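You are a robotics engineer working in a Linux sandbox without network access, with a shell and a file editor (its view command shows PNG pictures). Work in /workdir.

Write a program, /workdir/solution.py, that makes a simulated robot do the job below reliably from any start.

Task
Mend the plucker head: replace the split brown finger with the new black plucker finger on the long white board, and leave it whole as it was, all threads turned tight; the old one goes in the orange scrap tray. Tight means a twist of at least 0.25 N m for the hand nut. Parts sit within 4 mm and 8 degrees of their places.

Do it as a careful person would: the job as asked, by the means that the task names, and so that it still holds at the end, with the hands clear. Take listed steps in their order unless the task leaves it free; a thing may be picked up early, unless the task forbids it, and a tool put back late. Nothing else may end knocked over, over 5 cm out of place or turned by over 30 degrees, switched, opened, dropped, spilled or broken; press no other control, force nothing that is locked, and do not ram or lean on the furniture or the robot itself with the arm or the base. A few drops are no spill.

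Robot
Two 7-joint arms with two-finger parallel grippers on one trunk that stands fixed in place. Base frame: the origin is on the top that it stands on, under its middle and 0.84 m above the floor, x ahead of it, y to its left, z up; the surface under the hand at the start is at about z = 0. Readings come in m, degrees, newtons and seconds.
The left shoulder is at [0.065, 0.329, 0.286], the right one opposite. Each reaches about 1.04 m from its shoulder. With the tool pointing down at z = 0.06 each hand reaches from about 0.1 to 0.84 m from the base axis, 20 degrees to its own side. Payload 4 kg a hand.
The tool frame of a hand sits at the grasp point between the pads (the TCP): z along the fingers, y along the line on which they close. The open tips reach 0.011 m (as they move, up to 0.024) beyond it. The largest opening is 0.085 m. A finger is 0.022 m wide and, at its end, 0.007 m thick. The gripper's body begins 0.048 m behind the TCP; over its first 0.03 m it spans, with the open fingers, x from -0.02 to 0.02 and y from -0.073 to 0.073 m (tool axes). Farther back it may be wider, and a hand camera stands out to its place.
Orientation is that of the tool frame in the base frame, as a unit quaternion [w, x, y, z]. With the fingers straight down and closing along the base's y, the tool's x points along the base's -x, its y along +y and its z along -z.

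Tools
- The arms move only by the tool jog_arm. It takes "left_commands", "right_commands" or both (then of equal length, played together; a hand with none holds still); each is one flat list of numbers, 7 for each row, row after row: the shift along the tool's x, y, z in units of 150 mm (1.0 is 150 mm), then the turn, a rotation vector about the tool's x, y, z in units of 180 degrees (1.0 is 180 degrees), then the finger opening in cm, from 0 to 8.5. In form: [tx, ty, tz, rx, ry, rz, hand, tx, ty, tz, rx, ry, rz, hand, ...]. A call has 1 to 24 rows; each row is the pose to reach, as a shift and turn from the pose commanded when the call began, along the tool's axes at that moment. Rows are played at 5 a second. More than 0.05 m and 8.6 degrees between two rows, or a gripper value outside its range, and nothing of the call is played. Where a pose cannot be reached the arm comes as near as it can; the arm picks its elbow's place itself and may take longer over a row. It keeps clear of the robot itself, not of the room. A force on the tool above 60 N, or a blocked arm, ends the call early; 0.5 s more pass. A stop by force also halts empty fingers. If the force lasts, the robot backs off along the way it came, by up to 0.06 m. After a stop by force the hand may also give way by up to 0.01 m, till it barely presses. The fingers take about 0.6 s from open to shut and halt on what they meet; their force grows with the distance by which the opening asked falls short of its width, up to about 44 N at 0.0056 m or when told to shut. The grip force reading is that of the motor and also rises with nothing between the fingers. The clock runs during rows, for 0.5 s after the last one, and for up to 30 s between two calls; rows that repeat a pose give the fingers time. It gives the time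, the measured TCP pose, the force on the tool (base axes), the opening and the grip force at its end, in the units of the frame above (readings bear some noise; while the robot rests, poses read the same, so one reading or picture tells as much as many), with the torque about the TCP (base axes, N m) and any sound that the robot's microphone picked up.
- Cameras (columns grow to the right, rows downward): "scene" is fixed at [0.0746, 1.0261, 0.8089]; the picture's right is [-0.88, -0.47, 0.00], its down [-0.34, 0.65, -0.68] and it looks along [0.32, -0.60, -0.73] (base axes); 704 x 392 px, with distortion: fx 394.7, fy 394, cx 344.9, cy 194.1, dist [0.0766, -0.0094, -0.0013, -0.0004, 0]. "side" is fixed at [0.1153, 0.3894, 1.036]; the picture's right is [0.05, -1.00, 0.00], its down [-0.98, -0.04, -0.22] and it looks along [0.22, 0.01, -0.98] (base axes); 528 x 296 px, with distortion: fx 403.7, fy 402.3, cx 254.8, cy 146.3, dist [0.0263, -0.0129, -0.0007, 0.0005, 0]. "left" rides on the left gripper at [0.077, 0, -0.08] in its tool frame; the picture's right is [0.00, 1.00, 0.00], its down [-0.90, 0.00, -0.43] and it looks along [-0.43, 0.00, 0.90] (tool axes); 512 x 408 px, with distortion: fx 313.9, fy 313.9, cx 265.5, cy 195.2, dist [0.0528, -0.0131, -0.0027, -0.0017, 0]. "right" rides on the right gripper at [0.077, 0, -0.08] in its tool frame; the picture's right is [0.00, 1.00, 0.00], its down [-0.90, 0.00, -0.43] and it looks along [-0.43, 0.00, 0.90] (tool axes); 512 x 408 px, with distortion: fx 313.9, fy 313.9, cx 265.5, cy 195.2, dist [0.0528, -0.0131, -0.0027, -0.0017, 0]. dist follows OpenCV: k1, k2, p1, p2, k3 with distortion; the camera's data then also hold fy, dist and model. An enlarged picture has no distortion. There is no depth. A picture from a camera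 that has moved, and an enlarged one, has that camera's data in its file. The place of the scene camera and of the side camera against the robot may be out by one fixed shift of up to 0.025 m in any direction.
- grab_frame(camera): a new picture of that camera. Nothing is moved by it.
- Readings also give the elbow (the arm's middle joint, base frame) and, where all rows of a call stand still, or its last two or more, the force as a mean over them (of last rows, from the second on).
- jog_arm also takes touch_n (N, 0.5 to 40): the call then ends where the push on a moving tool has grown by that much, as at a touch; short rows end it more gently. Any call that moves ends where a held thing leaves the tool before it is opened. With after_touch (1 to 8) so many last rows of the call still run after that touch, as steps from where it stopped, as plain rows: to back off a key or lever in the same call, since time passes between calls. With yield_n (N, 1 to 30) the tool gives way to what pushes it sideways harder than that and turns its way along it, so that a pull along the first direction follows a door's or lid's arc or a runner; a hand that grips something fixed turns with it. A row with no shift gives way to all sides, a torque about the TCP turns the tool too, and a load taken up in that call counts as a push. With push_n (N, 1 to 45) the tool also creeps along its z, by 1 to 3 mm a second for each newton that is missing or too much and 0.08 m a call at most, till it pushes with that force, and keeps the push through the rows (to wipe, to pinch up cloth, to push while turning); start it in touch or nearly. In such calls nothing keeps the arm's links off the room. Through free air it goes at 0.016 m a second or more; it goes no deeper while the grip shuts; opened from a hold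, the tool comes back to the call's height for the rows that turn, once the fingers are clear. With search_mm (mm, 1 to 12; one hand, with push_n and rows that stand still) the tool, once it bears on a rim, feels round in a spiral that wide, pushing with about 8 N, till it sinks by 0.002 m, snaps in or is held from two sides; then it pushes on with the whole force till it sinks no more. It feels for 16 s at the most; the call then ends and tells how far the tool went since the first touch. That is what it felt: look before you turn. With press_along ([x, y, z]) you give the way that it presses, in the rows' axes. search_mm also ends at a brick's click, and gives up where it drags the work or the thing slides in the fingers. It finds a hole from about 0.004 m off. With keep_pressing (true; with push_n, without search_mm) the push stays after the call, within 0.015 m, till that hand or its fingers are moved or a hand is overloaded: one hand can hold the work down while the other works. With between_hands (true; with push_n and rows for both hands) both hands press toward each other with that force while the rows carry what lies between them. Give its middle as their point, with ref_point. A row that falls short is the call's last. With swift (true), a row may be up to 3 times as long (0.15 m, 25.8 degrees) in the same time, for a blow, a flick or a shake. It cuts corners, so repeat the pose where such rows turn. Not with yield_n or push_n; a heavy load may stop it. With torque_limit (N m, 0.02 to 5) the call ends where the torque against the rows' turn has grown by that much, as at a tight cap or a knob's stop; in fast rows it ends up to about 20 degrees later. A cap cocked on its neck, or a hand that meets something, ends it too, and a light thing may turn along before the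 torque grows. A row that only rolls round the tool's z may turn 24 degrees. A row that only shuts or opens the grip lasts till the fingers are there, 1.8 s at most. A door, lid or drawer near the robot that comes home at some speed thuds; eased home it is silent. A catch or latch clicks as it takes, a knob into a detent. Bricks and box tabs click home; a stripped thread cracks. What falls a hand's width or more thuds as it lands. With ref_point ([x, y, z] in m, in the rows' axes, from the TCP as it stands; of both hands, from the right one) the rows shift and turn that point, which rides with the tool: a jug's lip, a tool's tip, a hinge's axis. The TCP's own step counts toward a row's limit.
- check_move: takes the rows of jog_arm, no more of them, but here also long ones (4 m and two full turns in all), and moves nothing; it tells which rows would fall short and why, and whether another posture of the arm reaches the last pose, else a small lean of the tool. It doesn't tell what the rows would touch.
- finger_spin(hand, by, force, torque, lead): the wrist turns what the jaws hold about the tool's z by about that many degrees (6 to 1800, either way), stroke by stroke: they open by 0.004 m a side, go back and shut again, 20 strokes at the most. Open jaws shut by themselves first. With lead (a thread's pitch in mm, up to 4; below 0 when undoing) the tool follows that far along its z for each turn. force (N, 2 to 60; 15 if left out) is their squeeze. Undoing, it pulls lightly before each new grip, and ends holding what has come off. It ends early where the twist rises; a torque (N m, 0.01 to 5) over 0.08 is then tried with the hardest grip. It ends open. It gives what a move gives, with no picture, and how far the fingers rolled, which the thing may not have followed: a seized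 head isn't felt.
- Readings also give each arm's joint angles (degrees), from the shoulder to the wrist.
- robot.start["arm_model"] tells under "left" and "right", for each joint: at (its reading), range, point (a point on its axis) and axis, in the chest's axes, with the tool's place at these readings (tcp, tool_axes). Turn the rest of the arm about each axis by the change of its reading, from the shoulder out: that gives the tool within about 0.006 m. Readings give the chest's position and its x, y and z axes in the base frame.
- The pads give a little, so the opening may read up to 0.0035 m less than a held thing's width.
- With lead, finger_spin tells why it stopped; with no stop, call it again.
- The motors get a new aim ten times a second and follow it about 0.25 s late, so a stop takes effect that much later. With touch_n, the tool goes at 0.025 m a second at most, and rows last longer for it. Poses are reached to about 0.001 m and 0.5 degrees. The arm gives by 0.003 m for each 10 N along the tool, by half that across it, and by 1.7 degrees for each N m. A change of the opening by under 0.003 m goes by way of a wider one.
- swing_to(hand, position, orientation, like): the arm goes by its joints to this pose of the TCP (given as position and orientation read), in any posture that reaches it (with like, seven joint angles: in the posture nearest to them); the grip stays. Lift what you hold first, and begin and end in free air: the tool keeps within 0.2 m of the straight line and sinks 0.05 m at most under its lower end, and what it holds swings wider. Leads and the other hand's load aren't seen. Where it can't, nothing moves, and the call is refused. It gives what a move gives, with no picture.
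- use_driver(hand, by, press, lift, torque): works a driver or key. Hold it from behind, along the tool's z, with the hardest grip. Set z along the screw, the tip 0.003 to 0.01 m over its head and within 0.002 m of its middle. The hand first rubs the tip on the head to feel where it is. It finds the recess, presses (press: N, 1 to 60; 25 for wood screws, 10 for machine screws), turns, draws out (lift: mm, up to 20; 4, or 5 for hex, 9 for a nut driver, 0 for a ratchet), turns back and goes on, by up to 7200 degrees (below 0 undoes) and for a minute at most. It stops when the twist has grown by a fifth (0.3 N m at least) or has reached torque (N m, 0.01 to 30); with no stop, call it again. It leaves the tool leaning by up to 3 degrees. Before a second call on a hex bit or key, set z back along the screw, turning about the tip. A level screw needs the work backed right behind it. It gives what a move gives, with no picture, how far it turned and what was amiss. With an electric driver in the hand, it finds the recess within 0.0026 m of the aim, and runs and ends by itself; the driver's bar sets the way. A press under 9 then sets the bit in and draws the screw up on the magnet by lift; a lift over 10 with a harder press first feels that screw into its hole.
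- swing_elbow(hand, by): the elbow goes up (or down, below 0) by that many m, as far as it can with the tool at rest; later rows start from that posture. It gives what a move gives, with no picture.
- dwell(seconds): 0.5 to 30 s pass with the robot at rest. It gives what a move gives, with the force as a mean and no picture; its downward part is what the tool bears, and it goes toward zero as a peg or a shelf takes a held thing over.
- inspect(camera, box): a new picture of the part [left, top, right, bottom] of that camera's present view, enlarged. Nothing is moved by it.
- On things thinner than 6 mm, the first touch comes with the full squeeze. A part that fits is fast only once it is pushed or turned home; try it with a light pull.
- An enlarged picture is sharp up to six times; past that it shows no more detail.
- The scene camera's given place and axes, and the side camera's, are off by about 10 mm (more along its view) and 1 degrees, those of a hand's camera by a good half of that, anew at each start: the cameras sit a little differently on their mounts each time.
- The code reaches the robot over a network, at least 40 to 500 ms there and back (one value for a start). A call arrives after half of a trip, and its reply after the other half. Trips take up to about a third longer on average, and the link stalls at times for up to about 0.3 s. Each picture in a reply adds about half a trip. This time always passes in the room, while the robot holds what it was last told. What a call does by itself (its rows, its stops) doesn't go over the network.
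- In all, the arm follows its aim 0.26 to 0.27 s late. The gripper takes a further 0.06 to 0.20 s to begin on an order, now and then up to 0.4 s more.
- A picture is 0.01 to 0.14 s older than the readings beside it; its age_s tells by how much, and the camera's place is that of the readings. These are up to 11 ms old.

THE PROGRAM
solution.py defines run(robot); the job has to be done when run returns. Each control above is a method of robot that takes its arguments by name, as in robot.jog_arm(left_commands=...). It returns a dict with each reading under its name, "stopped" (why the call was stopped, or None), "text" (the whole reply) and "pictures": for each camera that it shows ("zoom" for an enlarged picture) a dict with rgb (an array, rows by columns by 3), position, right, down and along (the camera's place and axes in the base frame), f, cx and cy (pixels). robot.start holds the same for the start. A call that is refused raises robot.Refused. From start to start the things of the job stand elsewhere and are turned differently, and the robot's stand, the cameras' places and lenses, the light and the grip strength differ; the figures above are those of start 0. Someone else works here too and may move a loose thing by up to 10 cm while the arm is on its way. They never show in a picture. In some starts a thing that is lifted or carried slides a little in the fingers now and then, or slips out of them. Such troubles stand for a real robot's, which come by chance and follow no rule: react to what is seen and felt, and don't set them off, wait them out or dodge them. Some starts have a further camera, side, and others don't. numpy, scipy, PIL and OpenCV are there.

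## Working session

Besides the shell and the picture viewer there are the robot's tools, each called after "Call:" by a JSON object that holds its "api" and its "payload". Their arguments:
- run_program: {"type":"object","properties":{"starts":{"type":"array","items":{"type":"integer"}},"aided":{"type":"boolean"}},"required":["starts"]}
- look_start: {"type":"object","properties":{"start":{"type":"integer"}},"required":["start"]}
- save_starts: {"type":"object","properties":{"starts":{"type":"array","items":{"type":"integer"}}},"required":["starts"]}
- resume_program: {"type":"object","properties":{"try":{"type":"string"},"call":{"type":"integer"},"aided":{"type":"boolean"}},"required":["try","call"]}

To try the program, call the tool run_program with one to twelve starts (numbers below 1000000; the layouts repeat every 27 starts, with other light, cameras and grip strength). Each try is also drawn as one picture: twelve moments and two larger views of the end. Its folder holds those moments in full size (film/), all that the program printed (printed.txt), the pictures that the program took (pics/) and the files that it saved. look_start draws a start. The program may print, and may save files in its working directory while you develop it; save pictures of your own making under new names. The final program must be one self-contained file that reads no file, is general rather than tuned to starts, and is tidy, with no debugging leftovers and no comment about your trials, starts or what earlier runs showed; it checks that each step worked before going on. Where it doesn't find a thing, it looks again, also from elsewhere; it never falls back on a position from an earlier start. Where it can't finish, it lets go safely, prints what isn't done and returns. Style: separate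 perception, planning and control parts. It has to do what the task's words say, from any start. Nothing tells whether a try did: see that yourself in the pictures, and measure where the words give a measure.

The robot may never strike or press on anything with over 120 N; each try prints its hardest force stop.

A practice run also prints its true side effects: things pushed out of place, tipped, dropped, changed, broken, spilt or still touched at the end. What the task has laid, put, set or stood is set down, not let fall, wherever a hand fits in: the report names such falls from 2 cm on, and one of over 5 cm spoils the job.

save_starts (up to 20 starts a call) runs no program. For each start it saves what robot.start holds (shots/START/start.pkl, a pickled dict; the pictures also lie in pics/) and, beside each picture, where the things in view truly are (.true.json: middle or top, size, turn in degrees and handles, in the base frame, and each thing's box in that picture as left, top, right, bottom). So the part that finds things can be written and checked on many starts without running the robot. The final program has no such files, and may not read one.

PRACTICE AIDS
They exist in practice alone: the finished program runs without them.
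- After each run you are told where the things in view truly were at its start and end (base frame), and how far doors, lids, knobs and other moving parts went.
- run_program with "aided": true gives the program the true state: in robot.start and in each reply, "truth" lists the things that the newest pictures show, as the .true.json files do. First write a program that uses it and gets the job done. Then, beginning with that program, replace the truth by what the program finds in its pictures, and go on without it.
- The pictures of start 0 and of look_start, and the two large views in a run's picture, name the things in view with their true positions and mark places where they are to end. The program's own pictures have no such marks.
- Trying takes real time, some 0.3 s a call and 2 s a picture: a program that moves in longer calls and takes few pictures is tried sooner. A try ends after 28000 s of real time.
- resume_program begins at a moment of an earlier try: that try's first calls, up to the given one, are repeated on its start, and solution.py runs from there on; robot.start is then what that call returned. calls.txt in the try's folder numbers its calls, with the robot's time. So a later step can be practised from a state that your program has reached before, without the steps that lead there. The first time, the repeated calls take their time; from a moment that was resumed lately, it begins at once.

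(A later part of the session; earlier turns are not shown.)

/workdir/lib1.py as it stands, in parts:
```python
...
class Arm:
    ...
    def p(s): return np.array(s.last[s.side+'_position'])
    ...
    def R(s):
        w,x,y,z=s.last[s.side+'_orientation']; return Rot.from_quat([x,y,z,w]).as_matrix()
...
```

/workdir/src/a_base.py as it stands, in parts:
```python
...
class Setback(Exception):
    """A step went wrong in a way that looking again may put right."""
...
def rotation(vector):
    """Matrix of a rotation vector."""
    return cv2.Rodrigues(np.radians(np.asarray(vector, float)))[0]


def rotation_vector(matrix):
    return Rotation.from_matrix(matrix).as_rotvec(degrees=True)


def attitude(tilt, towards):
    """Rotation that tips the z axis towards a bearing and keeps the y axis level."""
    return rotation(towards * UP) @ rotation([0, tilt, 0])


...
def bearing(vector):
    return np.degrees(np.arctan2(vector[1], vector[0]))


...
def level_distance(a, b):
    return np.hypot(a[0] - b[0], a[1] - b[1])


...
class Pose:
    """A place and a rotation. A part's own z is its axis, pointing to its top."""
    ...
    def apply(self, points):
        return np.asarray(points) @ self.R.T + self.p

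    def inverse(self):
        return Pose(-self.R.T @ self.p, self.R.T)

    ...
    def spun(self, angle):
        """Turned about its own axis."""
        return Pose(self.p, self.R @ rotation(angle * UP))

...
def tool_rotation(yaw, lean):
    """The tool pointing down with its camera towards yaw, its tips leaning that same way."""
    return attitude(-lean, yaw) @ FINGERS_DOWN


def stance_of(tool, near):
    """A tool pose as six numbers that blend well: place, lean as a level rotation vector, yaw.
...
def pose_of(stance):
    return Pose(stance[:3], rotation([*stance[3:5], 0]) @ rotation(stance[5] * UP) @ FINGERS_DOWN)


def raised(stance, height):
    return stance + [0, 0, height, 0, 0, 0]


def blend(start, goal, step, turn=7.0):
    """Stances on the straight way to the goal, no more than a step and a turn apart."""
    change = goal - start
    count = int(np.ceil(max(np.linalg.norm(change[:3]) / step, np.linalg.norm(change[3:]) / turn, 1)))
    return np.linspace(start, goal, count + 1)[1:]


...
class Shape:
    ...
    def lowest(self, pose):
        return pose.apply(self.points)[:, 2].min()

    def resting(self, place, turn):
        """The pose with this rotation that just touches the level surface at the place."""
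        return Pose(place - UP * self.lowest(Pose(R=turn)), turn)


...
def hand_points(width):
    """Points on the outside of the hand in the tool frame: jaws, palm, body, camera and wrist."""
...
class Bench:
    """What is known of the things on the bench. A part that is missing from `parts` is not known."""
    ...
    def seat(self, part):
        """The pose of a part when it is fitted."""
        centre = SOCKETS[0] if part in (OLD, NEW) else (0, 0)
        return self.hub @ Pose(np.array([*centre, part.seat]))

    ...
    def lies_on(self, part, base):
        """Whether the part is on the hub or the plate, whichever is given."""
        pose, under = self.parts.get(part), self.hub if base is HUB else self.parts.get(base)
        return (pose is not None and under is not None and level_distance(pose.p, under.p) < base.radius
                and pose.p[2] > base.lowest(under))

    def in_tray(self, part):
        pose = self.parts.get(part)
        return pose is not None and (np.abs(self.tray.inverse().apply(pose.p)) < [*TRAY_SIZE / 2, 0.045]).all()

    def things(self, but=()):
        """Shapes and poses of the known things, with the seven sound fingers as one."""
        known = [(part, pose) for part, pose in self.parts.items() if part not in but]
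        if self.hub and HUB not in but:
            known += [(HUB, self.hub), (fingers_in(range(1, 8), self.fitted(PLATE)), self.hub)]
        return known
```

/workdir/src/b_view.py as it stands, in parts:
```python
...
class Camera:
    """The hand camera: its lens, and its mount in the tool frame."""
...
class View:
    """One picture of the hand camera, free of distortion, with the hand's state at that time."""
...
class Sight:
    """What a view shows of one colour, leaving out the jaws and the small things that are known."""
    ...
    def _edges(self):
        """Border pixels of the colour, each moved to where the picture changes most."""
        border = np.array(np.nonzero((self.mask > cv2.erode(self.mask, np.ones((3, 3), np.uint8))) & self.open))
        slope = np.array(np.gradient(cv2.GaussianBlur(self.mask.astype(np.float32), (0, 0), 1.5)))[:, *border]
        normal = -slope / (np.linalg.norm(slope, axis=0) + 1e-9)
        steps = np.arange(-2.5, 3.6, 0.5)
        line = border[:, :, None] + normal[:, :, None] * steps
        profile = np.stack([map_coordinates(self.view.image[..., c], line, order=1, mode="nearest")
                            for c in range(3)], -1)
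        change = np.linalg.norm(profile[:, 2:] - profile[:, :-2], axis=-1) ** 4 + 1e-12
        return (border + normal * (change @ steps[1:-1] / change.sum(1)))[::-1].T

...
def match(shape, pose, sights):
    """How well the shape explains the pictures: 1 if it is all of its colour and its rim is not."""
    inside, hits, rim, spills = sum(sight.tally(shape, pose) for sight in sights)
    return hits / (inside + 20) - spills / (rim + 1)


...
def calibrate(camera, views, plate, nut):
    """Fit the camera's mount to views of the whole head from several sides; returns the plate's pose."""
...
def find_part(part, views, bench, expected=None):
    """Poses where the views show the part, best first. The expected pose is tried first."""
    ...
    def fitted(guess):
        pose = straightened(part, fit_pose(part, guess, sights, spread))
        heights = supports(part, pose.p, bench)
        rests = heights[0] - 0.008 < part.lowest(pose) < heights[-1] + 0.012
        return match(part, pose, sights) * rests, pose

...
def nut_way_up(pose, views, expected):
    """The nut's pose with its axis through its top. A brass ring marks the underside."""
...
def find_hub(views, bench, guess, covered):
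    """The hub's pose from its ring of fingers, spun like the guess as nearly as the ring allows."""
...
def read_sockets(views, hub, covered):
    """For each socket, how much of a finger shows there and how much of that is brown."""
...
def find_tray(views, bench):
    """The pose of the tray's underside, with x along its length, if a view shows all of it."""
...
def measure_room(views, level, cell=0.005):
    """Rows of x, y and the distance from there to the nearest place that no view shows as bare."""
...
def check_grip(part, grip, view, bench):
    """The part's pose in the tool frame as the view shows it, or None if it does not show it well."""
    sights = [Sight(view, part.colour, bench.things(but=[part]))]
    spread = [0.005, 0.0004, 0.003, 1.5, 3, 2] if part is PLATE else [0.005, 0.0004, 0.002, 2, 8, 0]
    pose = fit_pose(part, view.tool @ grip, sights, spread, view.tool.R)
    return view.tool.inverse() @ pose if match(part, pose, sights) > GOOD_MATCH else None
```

```bash
cd /workdir; sed -n 5,24p runs/012_start0/log.txt | cut -c1-420; grep -n -A14 "finger_spin" runs/012_start0/solution.py | head -50; cat runs/011_start0/log.txt 2>/dev/null | cut -c1-300 | tail -12; tail -12 runs/011_start0/printed.txt | cut -c1-300
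```

```text
   shot 1 survey [('r finger', [0.299, 0.186, 0.049], -97.0, 0)]
go [0.37 0.33 0.15] [180.   0.]  | t 13.3 p [0.3707, 0.3294, 0.1498] e [ 0.7 -0.6 -0.2] ea [ 0.1 -0.3 -0.2] F [ 0.5 -0.6 -0.1] M [0.02, 0.01, 0.0] w 0.0554 gf 0.0 J [-2, 14, -2, 124, 1, 42, -1]  
   shot 2 nut pre [('hand nut', [0.37, 0.33, 0.1], -90.0, 0)]
go [0.37  0.33  0.113] [180.   0.]  | t 14.7 p [0.3695, 0.3301, 0.1131] e [-0.5  0.1  0.1] ea [ 0.1  0.  -0.2] F [0.  0.5 0.6] M [-0.01, 0.02, -0.03] w 0.0554 gf 0.0 J [-2, 18, -2, 127, 1, 33, -1]  
finger_spin {'by': -1800, 'lead': -1.5, 'force': 25} | t 77.5 p [0.3697, 0.33, 0.1171] e [0. 0. 0.] ea [0. 0. 0.] F [-0.2 -0.2 -0. ] M [0.0, -0.02, -0.01] w 0.0615 gf 0.2 J [55, 46, 88, 129, -54, 63, -175]  fingers rolled: -780.0 / strokes: 5
    {'name': 'hand nut', 'centre': [0.37, 0.33, 0.103], 'size': [0.042, 0.04, 0.022], 'yaw': -31.0, 'tilt': 0, 'foot_top_z': [0.092, 0.114]} {'name': 'plucker hub', 'centre': [0.37, 0.33, 0.061], 'size': [0.19, 0.19, 0.093], 'yaw': -90.0, 'tilt': 0, 'foot_top_z': [0.014, 0.107]}
finger_spin {'by': -1800, 'lead': -1.5, 'force': 25} | t 149.3 p [0.37, 0.3298, 0.1195] e [0. 0. 0.] ea [0. 0. 0.] F [ 0.1  0.1 -0.1] M [0.02, -0.04, -0.05] w 0.0613 gf 0.0 J [56, 47, 90, 128, -54, 64, -175]  fingers rolled: -720.0 / strokes: 5
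    {'name': 'hand nut', 'centre': [0.37, 0.33, 0.106], 'size': [0.042, 0.04, 0.022], 'yaw': -30.0, 'tilt': 0, 'foot_top_z': [0.095, 0.117]} {'name': 'plucker hub', 'centre': [0.37, 0.33, 0.061], 'size': [0.19, 0.19, 0.093], 'yaw': -90.0, 'tilt': 0, 'foot_top_z': [0.014, 0.107]}
finger_spin {'by': -1800, 'lead': -1.5, 'force': 25} | t 221.1 p [0.3701, 0.3299, 0.1227] e [0. 0. 0.] ea [0. 0. 0.] F [-0.3 -0.1 -0.3] M [-0.01, -0.02, 0.02] w 0.0613 gf 0.0 J [56, 51, 94, 128, -55, 70, -171]  fingers rolled: -720.0 / strokes: 5
    {'name': 'hand nut', 'centre': [0.37, 0.33, 0.109], 'size': [0.042, 0.04, 0.022], 'yaw': -31.0, 'tilt': 0, 'foot_top_z': [0.098, 0.12]} {'name': 'plucker hub', 'centre': [0.37, 0.33, 0.061], 'size': [0.19, 0.19, 0.093], 'yaw': -90.0, 'tilt': 0, 'foot_top_z': [0.014, 0.107]}
finger_spin {'by': -1800, 'lead': -1.5, 'force': 25} | t 244.5 p [0.3699, 0.3295, 0.1227] e [0. 0. 0.] ea [0. 0. 0.] F [ 0.1 -0.4 -0. ] M [0.01, -0.01, 0.01] w 0.0613 gf 0.0 J [39, 22, 52, 128, -28, 41, -48] it turns too hard, or the strokes slip, at about 1.31 N m fingers rolled: -22.0 / strokes: 2 / stopped: it turns too hard, or the strokes slip, at about 1.31 N m
    {'name': 'hand nut', 'centre': [0.37, 0.33, 0.109], 'size': [0.042, 0.04, 0.022], 'yaw': -32.0, 'tilt': 0, 'foot_top_z': [0.098, 0.12]} {'name': 'plucker hub', 'centre': [0.37, 0.33, 0.061], 'size': [0.19, 0.19, 0.093], 'yaw': -90.0, 'tilt': 0, 'foot_top_z': [0.014, 0.107]}
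finger_spin {'by': -1800, 'lead': -1.5, 'force': 25} | t 277.8 p [0.3695, 0.3295, 0.1223] e [0. 0. 0.] ea [0. 0. 0.] F [ 0.  -0.1  0. ] M [0.02, -0.01, 0.0] w 0.06 gf 0.1 J [30, 19, 38, 127, -20, 38, -27] it turns too hard, or the strokes slip, at about 1.21 N m fingers rolled: -88.0 / strokes: 4 / stopped: it turns too hard, or the strokes slip, at about 1.21 N m
    {'name': 'hand nut', 'centre': [0.37, 0.33, 0.109], 'size': [0.042, 0.04, 0.022], 'yaw': -32.0, 'tilt': 0, 'foot_top_z': [0.098, 0.12]} {'name': 'plucker hub', 'centre': [0.37, 0.33, 0.061], 'size': [0.19, 0.19, 0.093], 'yaw': -90.0, 'tilt': 0, 'foot_top_z': [0.014, 0.107]}
go [0.37 0.33 0.15] [230.4   0. ]  | t 279.5 p [0.3698, 0.3301, 0.1497] e [-0.2  0.1 -0.3] ea [-0.3 -0.1 -0. ] F [ 0.7  0.4 -0.3] M [0.04, 0.04, -0.03] w 0.0416 gf 44.2 J [33, 16, 41, 125, -15, 43, -32]  
go [0.33 0.4  0.16] [200.   0.]  | t 281.2 p [0.3307, 0.3996, 0.1602] e [ 0.7 -0.4  0.2] ea [-0.2 -0.1  0.1] F [-0.3 -0.3 -1. ] M [0.01, -0.01, 0.0] w 0.0416 gf 44.0 J [18, 10, 38, 129, -9, 43, 6]  
swing_elbow {'by': 0.3} | t 282.2 p [0.331, 0.3996, 0.16] e [0. 0. 0.] ea [0. 0. 0.] F [1.  0.9 0.9] M [0.01, 0.0, 0.03] w 0.0416 gf 43.5 J [18, 10, 38, 129, -9, 43, 6]  
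elbow | t 282.2 p [0.331, 0.3996, 0.16] e [ 1.  -0.4  0. ] ea [-0.1 -0.1 -0. ] F [1.  0.9 0.9] M [0.01, 0.0, 0.03] w 0.0416 gf 43.5 J [18, 10, 38, 129, -9, 43, 6]  
   shot 3 nut held [('hand nut', [0.331, 0.399, 0.133], -61.0, 3)]
go [0.235 0.45  0.15 ] [214.4   0. ]  | t 284.0 p [0.235, 0.451, 0.1495] e [ 0.   1.  -0.5] ea [ 0.  -0.1  0.1] F [ 0.   0.  -0.9] M [0.0, 0.02, 0.02] w 0.0416 gf 43.9 J [9, 2, 46, 140, -2, 38, 5]  
125:        r=L.call('finger_spin',by=-1800,lead=-1.5,force=25); note(r['truth']); log('   ',W[NUT],W[HUB])
126-        if 'come off' in (r['stopped'] or ''): break
127-    L.grip=0
128-    L.go([*H,0.15]); L.go([0.33,0.40,0.16],200); L.elbow(); shot('nut held',L.p+0.014*L.R[:,2],90,names=(NUT,))
129-    N=np.array([0.33,0.07]) if C(SP)[1]>0.3 else np.array([0.235,0.45])
130-    if C(SP)[1]>0.3: N=np.array([0.30,0.17])
131-    L.go([*N,0.15],180+azim(N)); L.go([*N,0.05]); shot('nut held',names=(NUT,))
132-    L.go([*N,0.03],step=0.004,touch_n=3); L.hand(5.5); L.go([*N,0.15]); shot('nut down',names=(NUT,))
133-    L.go([*H,0.15],180,grip=4.5); L.elbow(); shot('plate pre',names=(PL,HUB))
134-    L.go([*H,0.086],step=0.02); L.hand(0); L.go([*H,0.155],step=0.02); shot('plate held',names=(PL,HUB))
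135-    P=np.array([0.335,0.575])
136-    L.go([*P,0.155],225); L.go([*P,0.06]); shot('plate held',names=(PL,)); L.go([*P,0.04],step=0.004,touch_n=4); L.hand(4.5); L.go([*P,0.15]); shot('plate down',names=(PL,))
137-    L.go([0.33,0.33,0.2],180); L.elbow(); shot('bare',names=(HUB,BR))
138-    B=C(BR)[:2]
139-    L.go([*B,0.14],157.5,grip=3.5); shot('brown pre',C(BR),90,names=(BR,))
--
173:        r=L.call('finger_spin',by=1800,lead=1.5,force=20,torque=0.4); note(r['truth']); log('   ',W[NUT],W[HUB])
174-        if r['stopped']: break
175-    L.grip=5.5; L.go([*L.p[:2],0.15]); L.go([0.32,0.33,0.25],180); shot('end',names=(NUT,HUB,PL,SP))
right_orientation: [0.0, 0.0, 1.0, 0.0]
right_ft_force: [0.5, -0.1, 0.8]
right_moment: [0.01, -0.01, 0.0]
right_gripper_width: 0.0854
right_finger_force: 0.1
right_joint angles: [40.6, -5.5, 11.1, 105.5, 1.1, 79.8, 150.3]
right_elbow: [0.035, -0.3594, 0.701]
left joints allow a turn about the tool's z of: [250.0, -220.0]
chest position: [-0.0, 0.0001, 0.2856]
chest axes: [[1.0, 0.0, 0.0], [0.0, 1.0, 0.0], [0.0, 0.0, 1.0]]
hardest press of base, trunk or arm so far: 36 N
stops so far: 6
Traceback (most recent call last):
  File "solution.py", line 154, in run
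    L.go([*H2,0.15],y2); shot('plate over',names=(PL,HUB))
    ~~~~^^^^^^^^^^^^^^^
  File "solution.py", line 48, in go
    if not r['stopped'] and not kw and np.linalg.norm(s.p-p)>0.012: log(r['text']); raise RuntimeError('short')
                                                                                    ^^^^^^^^^^^^^^^^^^^^^^^^^^^
RuntimeError: short
```

```bash
cd /workdir; sed -i 's/1\.5)))\[:, \*border\]/1.5)))/; s/        normal = -slope \/ (np.linalg.norm(slope, axis=0) + 1e-9)/        slope = slope[:, border[0], border[1]]\n&/' src/b_view.py; cat > src/c_plan.py <<'E'


# ======================================================================================
# Planning: what to do next, where to hold a part, and ways that the arm can go
# ======================================================================================

JAW_GAP = 0.014             # how much wider than a part the jaws open
WIDE_OPEN = 0.085
HOME_JOINTS = np.array([0.0, -12, 0, 130, 0, 40, 0])
ASIDE, IN_PLACE = "aside", "in its place"


def next_step(bench):
    """The part to move next and where it goes, or None when the job is done."""
    if not (bench.in_tray(OLD) and bench.fitted(NEW)):
        if bench.fitted(NUT, above=0.03):
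            return NUT, ASIDE
        if bench.lies_on(PLATE, HUB):
            return PLATE, ASIDE
        return (NEW if bench.in_tray(OLD) else OLD), IN_PLACE
    if not bench.fitted(PLATE):
        return (NUT, ASIDE) if bench.lies_on(NUT, HUB) or bench.lies_on(NUT, PLATE) else (PLATE, IN_PLACE)
    return None if bench.fitted(NUT) and bench.tight else (NUT, IN_PLACE)


def wrist_limit(y):
    """How far ahead the wrist may come: shelves overhang the back of the counter, deeper on the left."""
    return np.interp(y, [0.40, 0.46], [0.377, 0.345])


def rise_needed(points, obstacles, beside, above):
    """How far the points must go up to pass upright cylinders (x, y, radius, top) with these margins."""
    near = np.linalg.norm(points[:, None, :2] - obstacles[:, :2], axis=-1) < obstacles[:, 2] + beside
    return max((np.where(near, obstacles[:, 3], -1) + above - points[:, 2:]).max(), 0)


@dataclass
class Posture:
    stance: np.ndarray
    joints: np.ndarray


class ArmModel:
    """The left arm's kinematics, to foresee how its joints will follow the tool."""

    def __init__(self, start):
        model = start["arm_model"]["left"]
        chest = Pose(np.array(start["chest position"]), np.array(start["chest axes"]).T)
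        self.rest, self.range = np.array(model["at"]), np.array(model["range"])
        self.points, self.axes = chest.apply(model["point"]), np.array(model["axis"]) @ chest.R.T
        self.tool = chest @ Pose(np.array(model["tcp"]), Rotation.from_matrix(np.array(model["tool_axes"]).T).as_matrix())
        self.shoulder, self.hand_length = self.points[1], np.linalg.norm(self.tool.p - self.points[5])

    def forward(self, joints):
        """The tool's pose, and a point on and the direction of each joint's axis."""
        link, points, axes = Pose(), [], []
        for point, axis, angle in zip(self.points, self.axes, joints - self.rest):
            points.append(link.apply(point))
            axes.append(link.R @ axis)
            turn = rotation(axis * angle)
            link = link @ Pose(point - turn @ point, turn)
        return link @ self.tool, np.array(points), np.array(axes)

    def wrist(self, tool):
        return tool.p - self.hand_length * tool.axis

    def outwards(self, place):
        return bearing(place - self.shoulder)

    def stance(self, tool):
        """The tool's stance with the wrist as little wound up as it can be."""
        return stance_of(tool, self.outwards(self.wrist(tool)))

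    def reaches(self, tool):
        wrist = self.wrist(tool)
        return (tool.tilt > 123 and 0.253 < np.linalg.norm(wrist - self.shoulder) < 0.7
                and wrist[0] <= wrist_limit(wrist[1]))

    def follow(self, posture, waypoints):
        """The posture after going through the waypoints, or None if a joint or the shelf forbids it."""
        stance, joints = posture.stance, posture.joints
        for waypoint in waypoints:
            for stance in blend(stance, waypoint, 0.015, 5):
                goal, before = pose_of(stance), joints
                for _ in range(2):
                    tool, points, axes = self.forward(joints)
                    slopes = np.hstack([np.cross(axes, tool.p - points), axes])
                    error = np.r_[goal.p - tool.p, cv2.Rodrigues(goal.R @ tool.R.T)[0].ravel()]
                    joints = joints + np.degrees(slopes @ np.linalg.solve(slopes.T @ slopes + 1e-4 * np.eye(6), error))
                wrist = self.wrist(goal)
                beyond = (np.abs(joints) > self.range[:, 1] - 2) & (np.abs(joints) > np.abs(before) + 0.5)
                if beyond.any() or np.abs(joints - before).max() > 20 or wrist[0] > wrist_limit(wrist[1]) + 0.006:
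                    return None
        return Posture(stance, joints)


class Planner:
    """Chooses holds, places and ways from what is known of the bench."""

    def __init__(self, start, bench):
        self.arm, self.bench = ArmModel(start), bench
        self.missed = []    # tool poses at which a grasp has failed

    def obstacles(self, floor, but=()):
        """Upright cylinders (x, y, radius, top) round the floor, the arm's column and the known things."""
        rows = [[0, 0, 10, floor], [*self.arm.shoulder[:2], 0.06, 0.2]]
        for shape, pose in self.bench.things(but):
            for piece in map(pose.apply, shape.pieces):
                middle = piece.mean(0)[:2]
                rows.append([*middle, np.linalg.norm(piece[:, :2] - middle, axis=1).max(), piece[:, 2].max()])
        if self.bench.tray:
            corners = np.array([(1, 1), (1, -1), (-1, -1), (-1, 1)]) * TRAY_SIZE / 2
            rim = np.linspace(corners, np.roll(corners, 1, 0), 12, endpoint=False).reshape(-1, 2)
            rows += [[x, y, 0.008, z] for x, y, z in self.bench.tray.apply(np.c_[rim, np.full(len(rim), TRAY_RIM)])]
        return np.array(rows)

    def clear(self, stances, body, but=()):
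        """The stances, each raised till the body (points in the tool frame) is well clear of everything."""
        obstacles = self.obstacles(self.bench.level + 0.012, but)
        return [raised(stance, rise_needed(pose_of(stance).apply(body), obstacles, 0.018, 0.015)) for stance in stances]

    def route(self, posture, goal, body, but=()):
        """Waypoints through free air to the clear stance over the goal, and the posture there."""
        start, goal = self.clear([posture.stance, goal], body, but)
        line = blend(start, goal, 0.015, 6)
        heights = np.array(self.clear(line, body, but))[:, 2]
        ways = [[start, goal]] if np.allclose(heights, line[:, 2]) else []
        for height in max(start[2], *heights) + np.array([0, 0.04, 0.09]):
            ways.append([start, raised(start, height - start[2]), raised(goal, height - goal[2]), goal])
        for way in ways:
            end = self.arm.follow(posture, way)
            if end:
                return way, end
        return None, None

    def viewpoints(self, mount, target, distance, turn, leans, aside=0.0):
        """Stances from which the camera sees the target, turned by so much from looking straight outwards."""
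        for lean in leans:
            axes = tool_rotation(self.arm.outwards(target) + turn, lean)
            tool = Pose(target - axes @ mount.apply(distance * np.array([aside, -0.1, 1])), axes)
            wrist = self.arm.wrist(tool)
            tool.p[0] -= np.clip(wrist[0] + 0.004 - wrist_limit(wrist[1]), 0, 0.2 * distance)
            if self.arm.reaches(tool):
                yield self.arm.stance(tool)

    def holds(self, part, pose, grip, spins, twist=0):
        """Stances in which the hand can hold the part in this pose with this grip, the best first.

        twist is the yaw, counted from straight outwards, that is liked best.
        """
        tools = [pose.spun(spin) @ grip.inverse() for spin in spins]
        tools = [tool for tool in tools if abs(tool.R[2, 1]) < 0.3 and self.arm.reaches(tool)]
        if not tools:
            return []
        floor = min(self.bench.level, max(part.lowest(pose), self.bench.level - BOARD_THICKNESS))
        obstacles, hand = self.obstacles(floor, but=[part]), hand_points(part.width + JAW_GAP)
        choices = []
        for tool in tools:
            stance, points = self.arm.stance(tool), tool.apply(hand)
            tightness = sum(rise_needed(points, obstacles, beside, 0.001) > 0 for beside in (0.002, 0.005, 0.009))
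            wound = abs(stance[5] - self.arm.outwards(self.arm.wrist(tool)) - twist)
            if tightness < 3 and wound < 165:
                choices.append((tightness + wound / 90 + 6 * abs(tool.R[2, 1]), stance))
        return [stance for _, stance in sorted(choices, key=lambda pair: pair[0])]

    def reach_down(self, posture, stances, body, but=()):
        """The posture in the first of these stances that the arm can come down into."""
        for stance in islice(stances, 8):
            above = self.route(posture, stance, body, but)[1]
            end = above and self.arm.follow(above, [stance])
            if end:
                return end
        return None

    def placing(self, posture, part, grip, goals):
        """The posture that holds the gripped part in the first of the goals that can be reached."""
        spins = range(0, 360, 45 if part is PLATE else 15)
        stances = (stance for goal in goals for stance in self.holds(part, goal, grip, spins)[:4])
        return self.reach_down(posture, stances, self.body(part.width, part, grip), but=[part])

    def grasping(self, posture, part, goals, slant):
        """A stance in which to grasp the part so that it can then be brought to one of the goals."""
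        pose = self.bench.parts[part]
        for grip in part.grips(slant):
            stances = [stance for stance in self.holds(part, pose, grip, range(0, 360, 15))
                       if not any(np.abs((stance - other) / [0.008, 0.008, 0.008, 12, 12, 25]).max() < 1
                                  for other in self.missed)]
            if stances and any(self.holds(part, goal, grip, range(0, 360, 15)) for goal in goals):
                grasp = self.reach_down(posture, stances, self.body(part.width + JAW_GAP))
                if grasp and self.placing(grasp, part, pose_of(grasp.stance).inverse() @ pose, goals):
                    return grasp.stance
        return None

    @staticmethod
    def body(width, part=None, grip=None):
        """Points on the hand and on what it holds, in the tool frame."""
        return np.vstack([hand_points(width)] + ([grip.apply(part.points)] if part else []))

    def spots(self, part):
        """Free places on the board to set a part down, the best first. The roomiest is kept for the plate."""
        places = np.c_[self.bench.room[:, :2], np.full(len(self.bench.room), self.bench.level)]
        known = self.obstacles(0, but=[part])[1:]
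        apart = (np.linalg.norm(places[:, None, :2] - known[:, :2], axis=-1) - known[:, 2]).min(1)
        room = np.minimum(self.bench.room[:, 2], apart)
        usable = (np.hypot(*(places - self.arm.shoulder)[:, :2].T).clip(0.25, 0.55) == np.hypot(
            *(places - self.arm.shoulder)[:, :2].T)) & (places[:, 0] < wrist_limit(places[:, 1]) - 0.01)
        if part is PLATE:
            usable &= (apart > part.radius + 0.006) & (room > 0.7 * part.radius)
            merit = room
        else:
            if self.bench.lies_on(PLATE, HUB):
                kept = places[np.argmax(room * usable)]
                room = np.minimum(room, np.linalg.norm(places - kept, axis=1) - PLATE.radius)
            usable &= room > 0.035
            merit = room.clip(0, 0.065) - 0.1 * np.linalg.norm(places - self.bench.hub.p, axis=1)
        chosen = []
        for place in places[usable][np.argsort(-merit[usable])]:
            if len(chosen) < 5 and all(level_distance(place, other) > 0.04 for other in chosen):
                chosen.append(place)
        return chosen

    def places(self, part):
        """Poses in which the part is where the job wants it. The split finger goes in as flat as it can."""
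        if part is not OLD:
            return [self.bench.seat(part)]
        floor = self.bench.tray.p + TRAY_FLOOR * UP
        return [OLD.resting(floor, attitude(tilt, self.bench.tray.spin + way))
                for tilt in (98, 55, 40, 0) for way in (0, 180, 45, 135, 225, 315, 90, 270)]

    def upright_rests(self, part):
        return [part.resting(spot, np.eye(3)) for spot in self.spots(part)]

    def lying_rests(self, part):
        """Poses on its side from which the part can be taken up again and stood upright."""
        if part is PLATE:
            return []
        grips = list(part.grips(55))[-2 * len(part.backs):]
        poses = [part.resting(spot, attitude(part.attitudes[1][2, 2] and Pose(R=part.attitudes[1]).tilt or 90, way))
                 for spot in self.spots(part)[:3] for way in range(0, 360, 30)]
        return [pose for pose in poses if any(self.holds(part, pose, grip, (0, 180)) for grip in grips)]
E
cat > src/d_arm.py <<'E'


# ======================================================================================
# Control: moving the arm, and the things it does by feel
# ======================================================================================

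MOST_ROWS = 24
TIGHTENING_TORQUE = 0.45    # N m; the job asks for at least 0.25


class Arm:
    """One arm, moved in stances of the base frame."""

    def __init__(self, robot, side):
        self.robot, self.side, self.reading = robot, side, robot.start
        self.opening = min(self.width, WIDE_OPEN)
        self.load = None    # the part that should be in the jaws

    def _read(self, name):
        return np.array(self.reading[f"{self.side}_{name}"])

    @property
    def width(self):
        return float(self._read("gripper_width"))

    @property
    def tool(self):
        w, x, y, z = self._read("orientation")
        return Pose(self._read("position"), Rotation.from_quat([x, y, z, w]).as_matrix())

    @property
    def joints(self):
        return self._read("joint angles")

    @property
    def stance(self):
        joints, outwards = self.joints, bearing(self._read("position") - [0, self.robot.start["arm_model"][self.side]["point"][1][1], 0])
        return stance_of(self.tool, outwards - joints[6] - joints[4] * np.cos(np.radians(joints[5])))

    @property
    def posture(self):
        return Posture(self.stance, self.joints)

    def picture(self):
        return self.robot.grab_frame(camera=self.side)["pictures"][self.side]["rgb"]

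    def _call(self, tool, **arguments):
        """Use one of the robot's tools; returns why it stopped early, if it did."""
        try:
            self.reading = getattr(self.robot, tool)(**arguments)
        except self.robot.Refused as refusal:
            raise Setback(f"{tool} was refused: {refusal}") from refusal
        stopped = self.reading["stopped"] or ""
        if self.load and (self.width < 0.6 * self.load.width or "left the tool" in stopped):
            part, self.load = self.load, None
            raise Setback(f"the {part.name} slipped out of the jaws")
        return stopped

    def _play(self, stances, **options):
        here, rows = self.tool.inverse(), []
        for stance in stances:
            row = here @ pose_of(stance)
            rows += [*row.p / 0.15, *rotation_vector(row.R) / 180, 100 * self.opening]
        return self._call("jog_arm", **{f"{self.side}_commands": [float(number) for number in rows]}, **options)

    def move(self, goal, step=0.035, **limits):
        """Go straight to the stance. With a limit on force or torque, returns whether that ended the move."""
        while True:
            stances = blend(self.stance, goal, step)
            stopped = self._play(stances[:MOST_ROWS], **limits)
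            if stopped and limits and "blocked" not in stopped:
                return True
            if stopped or np.linalg.norm(self.tool.p - stances[:MOST_ROWS][-1][:3]) > 0.012:
                raise Setback(stopped or "the arm fell short")
            if len(stances) <= MOST_ROWS:
                return False

    def settle(self, goal):
        """Take out the small error that a move leaves."""
        for _ in range(3):
            if np.linalg.norm(goal[:3] - self.tool.p) > 0.0008:
                self.move(self.stance + 0.85 * (goal - self.stance))

    def feel(self, height, force):
        """Go slowly up or down to the height; returns whether something was met on the way."""
        return self.move(raised(self.stance, height - self.tool.p[2]), step=0.004, touch_n=force)

    def grip(self, opening):
        self.opening = opening
        self._play([self.stance])

    def let_go(self):
        self.load = None
        self.grip(min(self.width + JAW_GAP, WIDE_OPEN))

    def swing(self, tool, joints):
        x, y, z, w = Rotation.from_matrix(tool.R).as_quat().tolist()
        stopped = self._call("swing_to", hand=self.side, position=tool.p.tolist(), orientation=[w, x, y, z],
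                             like=joints.tolist())
        if stopped:
            raise Setback(stopped)

    def _downwards(self):
        return (self.tool.R.T @ -UP).tolist()

    def feel_for_hole(self):
        """Press the held part down and circle with it till it sinks in."""
        self._play([self.stance] * 2, push_n=8, search_mm=4, press_along=self._downwards())

    def held_fast(self):
        """Whether what the jaws hold resists a light pull."""
        return self.move(raised(self.stance, 0.006), step=0.0015, touch_n=7)

    def _spin(self, by, **options):
        """Turn the nut along its thread, stroke by stroke; the jaws are open afterwards unless it came off."""
        self.load = None
        stopped = self._call("finger_spin", hand=self.side, by=by, lead=float(np.sign(by)) * 1000 * THREAD_PITCH,
                             force=25, **options)
        self.opening = 0.0 if "still held" in stopped else self.width
        return stopped

    def unscrew(self, seat_height):
        """Undo the nut between the shut jaws till it comes away. seat_height is the TCP's when it is tight."""
        for _ in range(7):
            if not self.held_fast():
                return
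            loose = self.tool.p[2] > seat_height + 0.003
            self._spin(-1800, **({"torque": 0.3} if loose else {}))
            self.grip(0)
            self.load = NUT
        raise Setback("the nut does not come off")

    def start_thread(self):
        """Turn the held nut on the stud's end, pressing lightly, till its thread has caught."""
        for _ in range(3):
            start = self.stance
            for _ in range(2):
                self._play(blend(self.stance, self.stance - [0, 0, 0, 0, 0, 90], 1), push_n=5, torque_limit=0.3)
            if self.held_fast():
                return
            self.feel(start[2] - 0.002, 3)
            self.let_go()
            self.move(start)
            self.grip(0)
            self.load = NUT
        raise Setback("the nut's thread does not catch")

    def tighten(self):
        """Run the nut down till the twist has risen to the tightening torque."""
        for _ in range(7):
            if "rose to the torque" in self._spin(1800, torque=TIGHTENING_TORQUE):
                return
        raise Setback("the nut does not come tight")
E
cat > src/e_job.py <<'E'


# ======================================================================================
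# The job: look, choose a step, do it, and look again
# ======================================================================================

MOST_STEPS = 30


class Job:
    def __init__(self, robot):
        self.robot, self.arm, self.bench = robot, Arm(robot, "left"), Bench()
        self.camera = Camera(robot.start["pictures"]["left"], self.arm.tool)
        self.planner = Planner(robot.start, self.bench)
        self.grip = None        # pose of the held part in the tool frame
        self.last_seen = {}     # where to look first for a part whose pose is not known

    # ---- Getting about

    def body(self):
        return self.planner.body(max(self.arm.width, self.arm.opening), self.arm.load, self.grip)

    def travel(self, stances):
        """Go through free air to the first of the stances that can be reached, or clear above it."""
        for stance in stances:
            way = self.planner.route(self.arm.posture, stance, self.body())[0]
            if way:
                for waypoint in way:
                    if waypoint is way[-1] or np.abs((waypoint - self.arm.stance) / [1, 1, 1, 500, 500, 500]).max() > 0.004:
                        self.arm.move(waypoint)
                return True
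        return False

    def go_home(self):
        """Rise, draw back from the shelf and unwind the arm."""
        self.arm.move(raised(self.arm.stance, max(0.23 - self.arm.tool.p[2], 0)))
        self.arm.move(self.arm.stance - [np.clip(self.planner.arm.wrist(self.arm.tool)[0] - 0.31, 0, 0.06), 0, 0, 0, 0, 0])
        self.arm.swing(self.planner.arm.forward(HOME_JOINTS)[0], HOME_JOINTS)

    def park_idle_arm(self):
        """Draw the right hand back to its own side."""
        idle = Arm(self.robot, "right")
        idle.move(np.r_[0.30, min(idle.tool.p[1], -0.22), max(idle.tool.p[2], 0.33), idle.stance[3:]])

    # ---- Looking

    def look(self):
        return View(self.camera, self.arm.picture(), self.arm.tool, self.arm.width)

    def look_at(self, target, distance, angles):
        """Views of the target, one for each (turn, leans, aside) that the arm can reach."""
        if not self.arm.load:
            self.arm.opening = WIDE_OPEN
        return [self.look() for angle in angles
                if self.travel(self.planner.viewpoints(self.camera.mount, target, distance, *angle))]

    def look_closely(self, target, distance=0.22):
        """Two views of the target from its two sides."""
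        return self.look_at(target, distance, [(0, (8, 20, 32, 44, -8, -20), aside) for aside in (-0.25, 0.25)])

    def look_over_bench(self, wide=False):
        """Views along the board; wide ones take in the counter before and behind it."""
        self.go_home()
        targets = [(0.38, y) for y in (0.12, 0.33, 0.54, 0.75)]
        if wide:
            targets = [(0.5, y) for y in (0.05, 0.3, 0.55, 0.8)] + [(0.24, y) for y in (0.8, 0.55, 0.3, 0.05)]
        return [view for x, y in targets for view in self.look_at(
            np.array([x, y, 0]), 0.36, [(-0.6 * self.planner.arm.outwards([x, y, 0]), (24, 10, 36, 0), 0)])]

    def survey(self):
        """Look over the bench for the tray, for free room, and for parts that are not where they were."""
        views = self.look_over_bench()
        self.bench.tray = find_tray(views, self.bench) or self.bench.tray
        self.bench.room = measure_room(views, self.bench.level)
        for part, pose in list(self.bench.parts.items()):
            if not self.bench.lies_on(part, HUB) and not self.bench.in_tray(part):
                if match(part, pose, [Sight(view, part.colour, self.bench.things(but=[part])) for view in views]) < 0.4:
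                    self.forget(part)
        return views

    def find_head(self):
        """Find the whole head and its split finger, and fit the camera's mount on the way."""
        for wide in (False, True):
            views = self.look_over_bench(wide)
            plates = [pose for view in views for pose in find_part(PLATE, [view], self.bench)]
            if plates:
                break
        else:
            raise Setback("the plucker head is not in sight")
        plate = self.bench.parts.get(PLATE) or plates[0]
        close = self.look_at(plate.p, 0.25, [(-80, (-12, 0), 0), (-40, (15,), 0), (0, (0, 10), 0), (40, (15,), 0),
                                             (80, (-12, 0), 0)])
        plate = calibrate(self.camera, views + close, Pose(plate.p), Pose(plate.p + (NUT.seat - PLATE.seat) * UP))
        hub = find_hub(close, self.bench, Pose(plate.p - PLATE.seat * UP), covered=True)
        if hub is None:
            raise Setback("the head's fingers are not in sight")
        self.bench.hub = hub.spun(45 * np.argmax(read_sockets(close, hub, covered=True)[1]))
        self.bench.parts.update({part: self.bench.seat(part) for part in (OLD, PLATE, NUT)})
        self.bench.tray = find_tray(views, self.bench)
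        self.bench.room = measure_room(views, self.bench.level)
        return views

    def check_head(self):
        """Look at the head again: where it stands, that its sound fingers are in, and what is on it."""
        bench = self.bench
        views = self.look_closely(bench.hub.p + 0.05 * UP, 0.25)
        covered = any(bench.lies_on(PLATE, HUB) and pose.tilt < 8 for part, pose in bench.parts.items() if part is PLATE)
        hub = find_hub(views, bench, bench.hub, covered)
        if hub is None:
            raise Setback("the head is not where it was")
        shift = hub @ bench.hub.inverse()
        on_head = [part for part in (PLATE, NUT, OLD, NEW) if bench.lies_on(part, HUB)]
        bench.hub = hub
        bench.parts.update({part: shift @ bench.parts[part] for part in on_head})
        for part in on_head:
            if not (part in (OLD, NEW) and bench.fitted(part) and bench.lies_on(PLATE, HUB)):
                self.spot(part, views, bench.parts[part]) or self.forget(part)
        if read_sockets(views, hub, covered)[0][1:].min() < 0.3:
            raise Setback("a sound finger is not to be seen in its socket")

    def forget(self, part):
        self.last_seen[part] = self.bench.parts.pop(part)

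    def spot(self, part, views, expected):
        """Note the part's pose if the views show it; returns that pose."""
        found = find_part(part, views, self.bench, expected)
        if found:
            self.bench.parts[part] = nut_way_up(found[0], views, expected) if part is NUT else found[0]
            return self.bench.parts[part]
        return None

    def locate(self, part, views=None):
        """Find a part exactly: where it was last, else in the views given or all over the bench."""
        def guesses():
            if part in self.last_seen:
                yield self.last_seen[part]
            for wide in (False, True):
                seen = views if views and not wide else self.look_over_bench(wide)
                yield from find_part(part, seen, self.bench)[:3]

        if part in self.bench.parts:
            self.forget(part)
        for guess in guesses():
            for _ in range(2):
                close = self.look_closely(guess.p, 0.2 + 0.6 * part.radius)
                if part is OLD:
                    self.bench.tray = find_tray(close, self.bench) or self.bench.tray
                pose = self.spot(part, close, guess) if len(close) > 1 else None
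                if pose is None:
                    break
                if level_distance(pose.p, guess.p) < 0.04:
                    return
                self.forget(part)
                guess = pose
        raise Setback(f"the {part.name} is not to be found")

    def look_at_grip(self):
        self.grip = check_grip(self.arm.load, self.grip, self.look(), self.bench) or self.grip

    # ---- Handling

    def grasp(self, part, stance):
        """Come down over the part, make sure that it is still there, and shut the jaws on it."""
        arm, pose = self.arm, self.bench.parts[part]
        arm.opening = part.width + JAW_GAP
        if not self.travel([stance]):
            raise Setback(f"there is no way to the {part.name}")
        arm.settle(raised(stance, arm.tool.p[2] - stance[2]))
        if match(part, pose, [Sight(self.look(), part.colour, self.bench.things(but=[part]))]) < 0.45:
            raise Setback(f"the {part.name} is not where it was")
        self.planner.missed.append(stance)
        if not arm.feel(stance[2], 3):
            arm.settle(stance)
        elif arm.tool.p[2] < stance[2] + 0.004:
            arm.settle(raised(stance, arm.tool.p[2] + 0.0015 - stance[2]))
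        else:
            raise Setback(f"the hand met something on its way down to the {part.name}")
        arm.grip(0)
        if abs(arm.width - part.width) > 0.005:
            raise Setback(f"the jaws did not close on the {part.name} as they should")
        self.planner.missed.pop()
        self.grip = arm.tool.inverse() @ pose
        self.grip.p[1] = 0
        arm.load = part
        self.forget(part)

    def lift(self, entry):
        """Raise the held part clear of everything, with care for as far as it slides in its seat."""
        if entry and self.arm.feel(self.arm.tool.p[2] + entry, 10):
            part = self.arm.load
            self.arm.let_go()
            raise Setback(f"the {part.name} is stuck")
        self.travel([self.arm.stance])
        self.look_at_grip()

    def bring(self, goals):
        """Carry the held part till it is clear above the first goal that can be reached; returns the stance there."""
        end = self.planner.placing(self.arm.posture, self.arm.load, self.grip, goals)
        if end is None or not self.travel([end.stance]):
            raise Setback(f"there is no way to set the {self.arm.load.name} down")
        return end.stance

    def release(self):
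        part = self.arm.load
        self.last_seen[part] = self.arm.tool @ self.grip
        self.arm.let_go()
        self.bench.parts[part] = self.last_seen[part]
        self.travel([self.arm.stance])

    def set_down(self, goals):
        """Lower the held part till it touches, and let go of it."""
        stance = self.bring(goals)
        if not self.arm.feel(stance[2] - 0.025, 3):
            raise Setback(f"the {self.arm.load.name} did not come to rest")
        self.release()

    def insert(self, entry, depth):
        """Slide the held part down towards its seat till only `depth` is left of the way."""
        arm, part = self.arm, self.arm.load
        for _ in range(3):
            self.bring([self.bench.seat(part)])
            self.look_at_grip()
            if part is NUT:
                self.grip = Pose(self.grip.p, FINGERS_DOWN) if self.grip.tilt > 172 else self.grip
            stance = self.bring([self.bench.seat(part)])
            arm.settle(raised(stance, entry + 0.006))
            met = arm.feel(stance[2] + depth - 0.008, 4)
            if met and arm.tool.p[2] > stance[2] + depth + 0.003:
                arm.feel_for_hole()
            if met and arm.tool.p[2] < stance[2] + depth + 0.004:
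                return
            self.lift(stance[2] + entry + 0.004 - arm.tool.p[2])
        raise Setback(f"the {part.name} does not go in")

    def seat_held_part(self):
        """Put the held part where the job wants it."""
        part = self.arm.load
        if part is OLD:
            views = self.look_at(self.bench.tray.p, 0.3, [(0, (8, 20, 0), 0)])
            self.bench.tray = find_tray(views, self.bench) or self.bench.tray
            self.set_down(self.planner.places(OLD))
        elif part is NUT:
            self.insert(part.entry, THREAD_LENGTH)
            self.arm.start_thread()
            self.tighten_nut()
        else:
            self.insert(part.entry, 0)
            self.release()

    def tighten_nut(self):
        self.arm.tighten()
        self.bench.tight = True
        self.bench.parts[NUT] = self.bench.seat(NUT)
        self.travel([self.arm.stance])

    def move_part(self, part, where):
        """Take a part to where it should go, or else to a rest from which the next hold will get it there."""
        bench, planner = self.bench, self.planner
        on_stud, on_head = part is NUT and bench.fitted(NUT, above=0.02), bench.lies_on(part, HUB)
        choices = [(planner.places, {NUT: 0, OLD: 180}.get(part, 35))] if where is IN_PLACE else []
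        for goals_of, slant in choices + [(planner.upright_rests, 60), (planner.lying_rests, 180)]:
            stance = planner.grasping(self.arm.posture, part, goals_of(part), 0 if on_stud else slant)
            if stance is not None:
                break
        else:
            planner.missed.clear()
            if part is NUT and bench.fitted(PLATE) and not on_stud:
                return self.move_part(PLATE, ASIDE)
            raise Setback(f"there is no way to take hold of the {part.name}")
        self.grasp(part, stance)
        if on_stud:
            bench.tight = False
            if where is IN_PLACE and self.arm.held_fast():
                return self.tighten_nut()
            self.arm.unscrew((bench.seat(NUT) @ self.grip.inverse()).p[2])
        self.lift(part.entry if on_head else 0)
        if goals_of == planner.places:
            self.seat_held_part()
        else:
            self.set_down(goals_of(part))

    # ---- The whole

    def recover(self):
        """After a setback: set down what is still held, and get the hand clear."""
        if self.arm.load:
            try:
                part = self.arm.load
                self.set_down(self.planner.upright_rests(part) + self.planner.lying_rests(part))
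            except Setback:
                if self.arm.load:
                    self.arm.feel(self.bench.level, 3)
                    self.release()
        else:
            self.arm.let_go()
        self.go_home()

    def take_stock(self, part):
        """Bring what is known up to date after this part was handled."""
        views = None
        if self.bench.hub is None:
            views = self.find_head()
        elif part is None or part is NUT and self.bench.fitted(PLATE) and not self.bench.fitted(NEW):
            views = self.survey()
        if part in self.bench.parts and not self.bench.lies_on(part, HUB):
            self.locate(part)
        self.check_head()
        for other in (PLATE, NUT, NEW, OLD):
            if other not in self.bench.parts:
                self.locate(other, views)
        if self.bench.tray is None:
            self.bench.tray = find_tray(self.look_over_bench(wide=True), self.bench)
            if self.bench.tray is None:
                raise Setback("the scrap tray is not in sight")

    def undone(self):
        """What the job still lacks."""
        bench = self.bench
        if bench.hub is None or bench.tray is None:
            return ["the head and the tray are not both found"]
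        return [text for done, text in ((bench.in_tray(OLD), "the split finger is not in the tray"),
                                        (bench.fitted(NEW), "the new finger is not fitted"),
                                        (bench.fitted(PLATE), "the plate is not on"),
                                        (bench.fitted(NUT) and bench.tight, "the nut is not tight")) if not done]

    def run(self):
        self.park_idle_arm()
        part, trouble = None, False
        for _ in range(MOST_STEPS):
            try:
                if trouble:
                    self.recover()
                self.take_stock(None if trouble else part)
                trouble, step = False, next_step(self.bench)
                if step is None:
                    break
                part, where = step
                print(f"Putting the {part.name} {where}.")
                if not self.bench.lies_on(part, HUB):
                    self.locate(part)
                self.move_part(part, where)
            except Setback as setback:
                print(f"Setback: {setback}.")
                trouble = True
        try:
            self.recover()
        except Setback as setback:
            print(f"The hand could not be drawn clear: {setback}.")
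        lacking = self.undone()
        print("Not done: " + "; ".join(lacking) + "." if lacking else "The plucker head is mended.")


def run(robot):
    Job(robot).run()
E
cat src/[a-e]_*.py | wc -l
```

```text
1356
```

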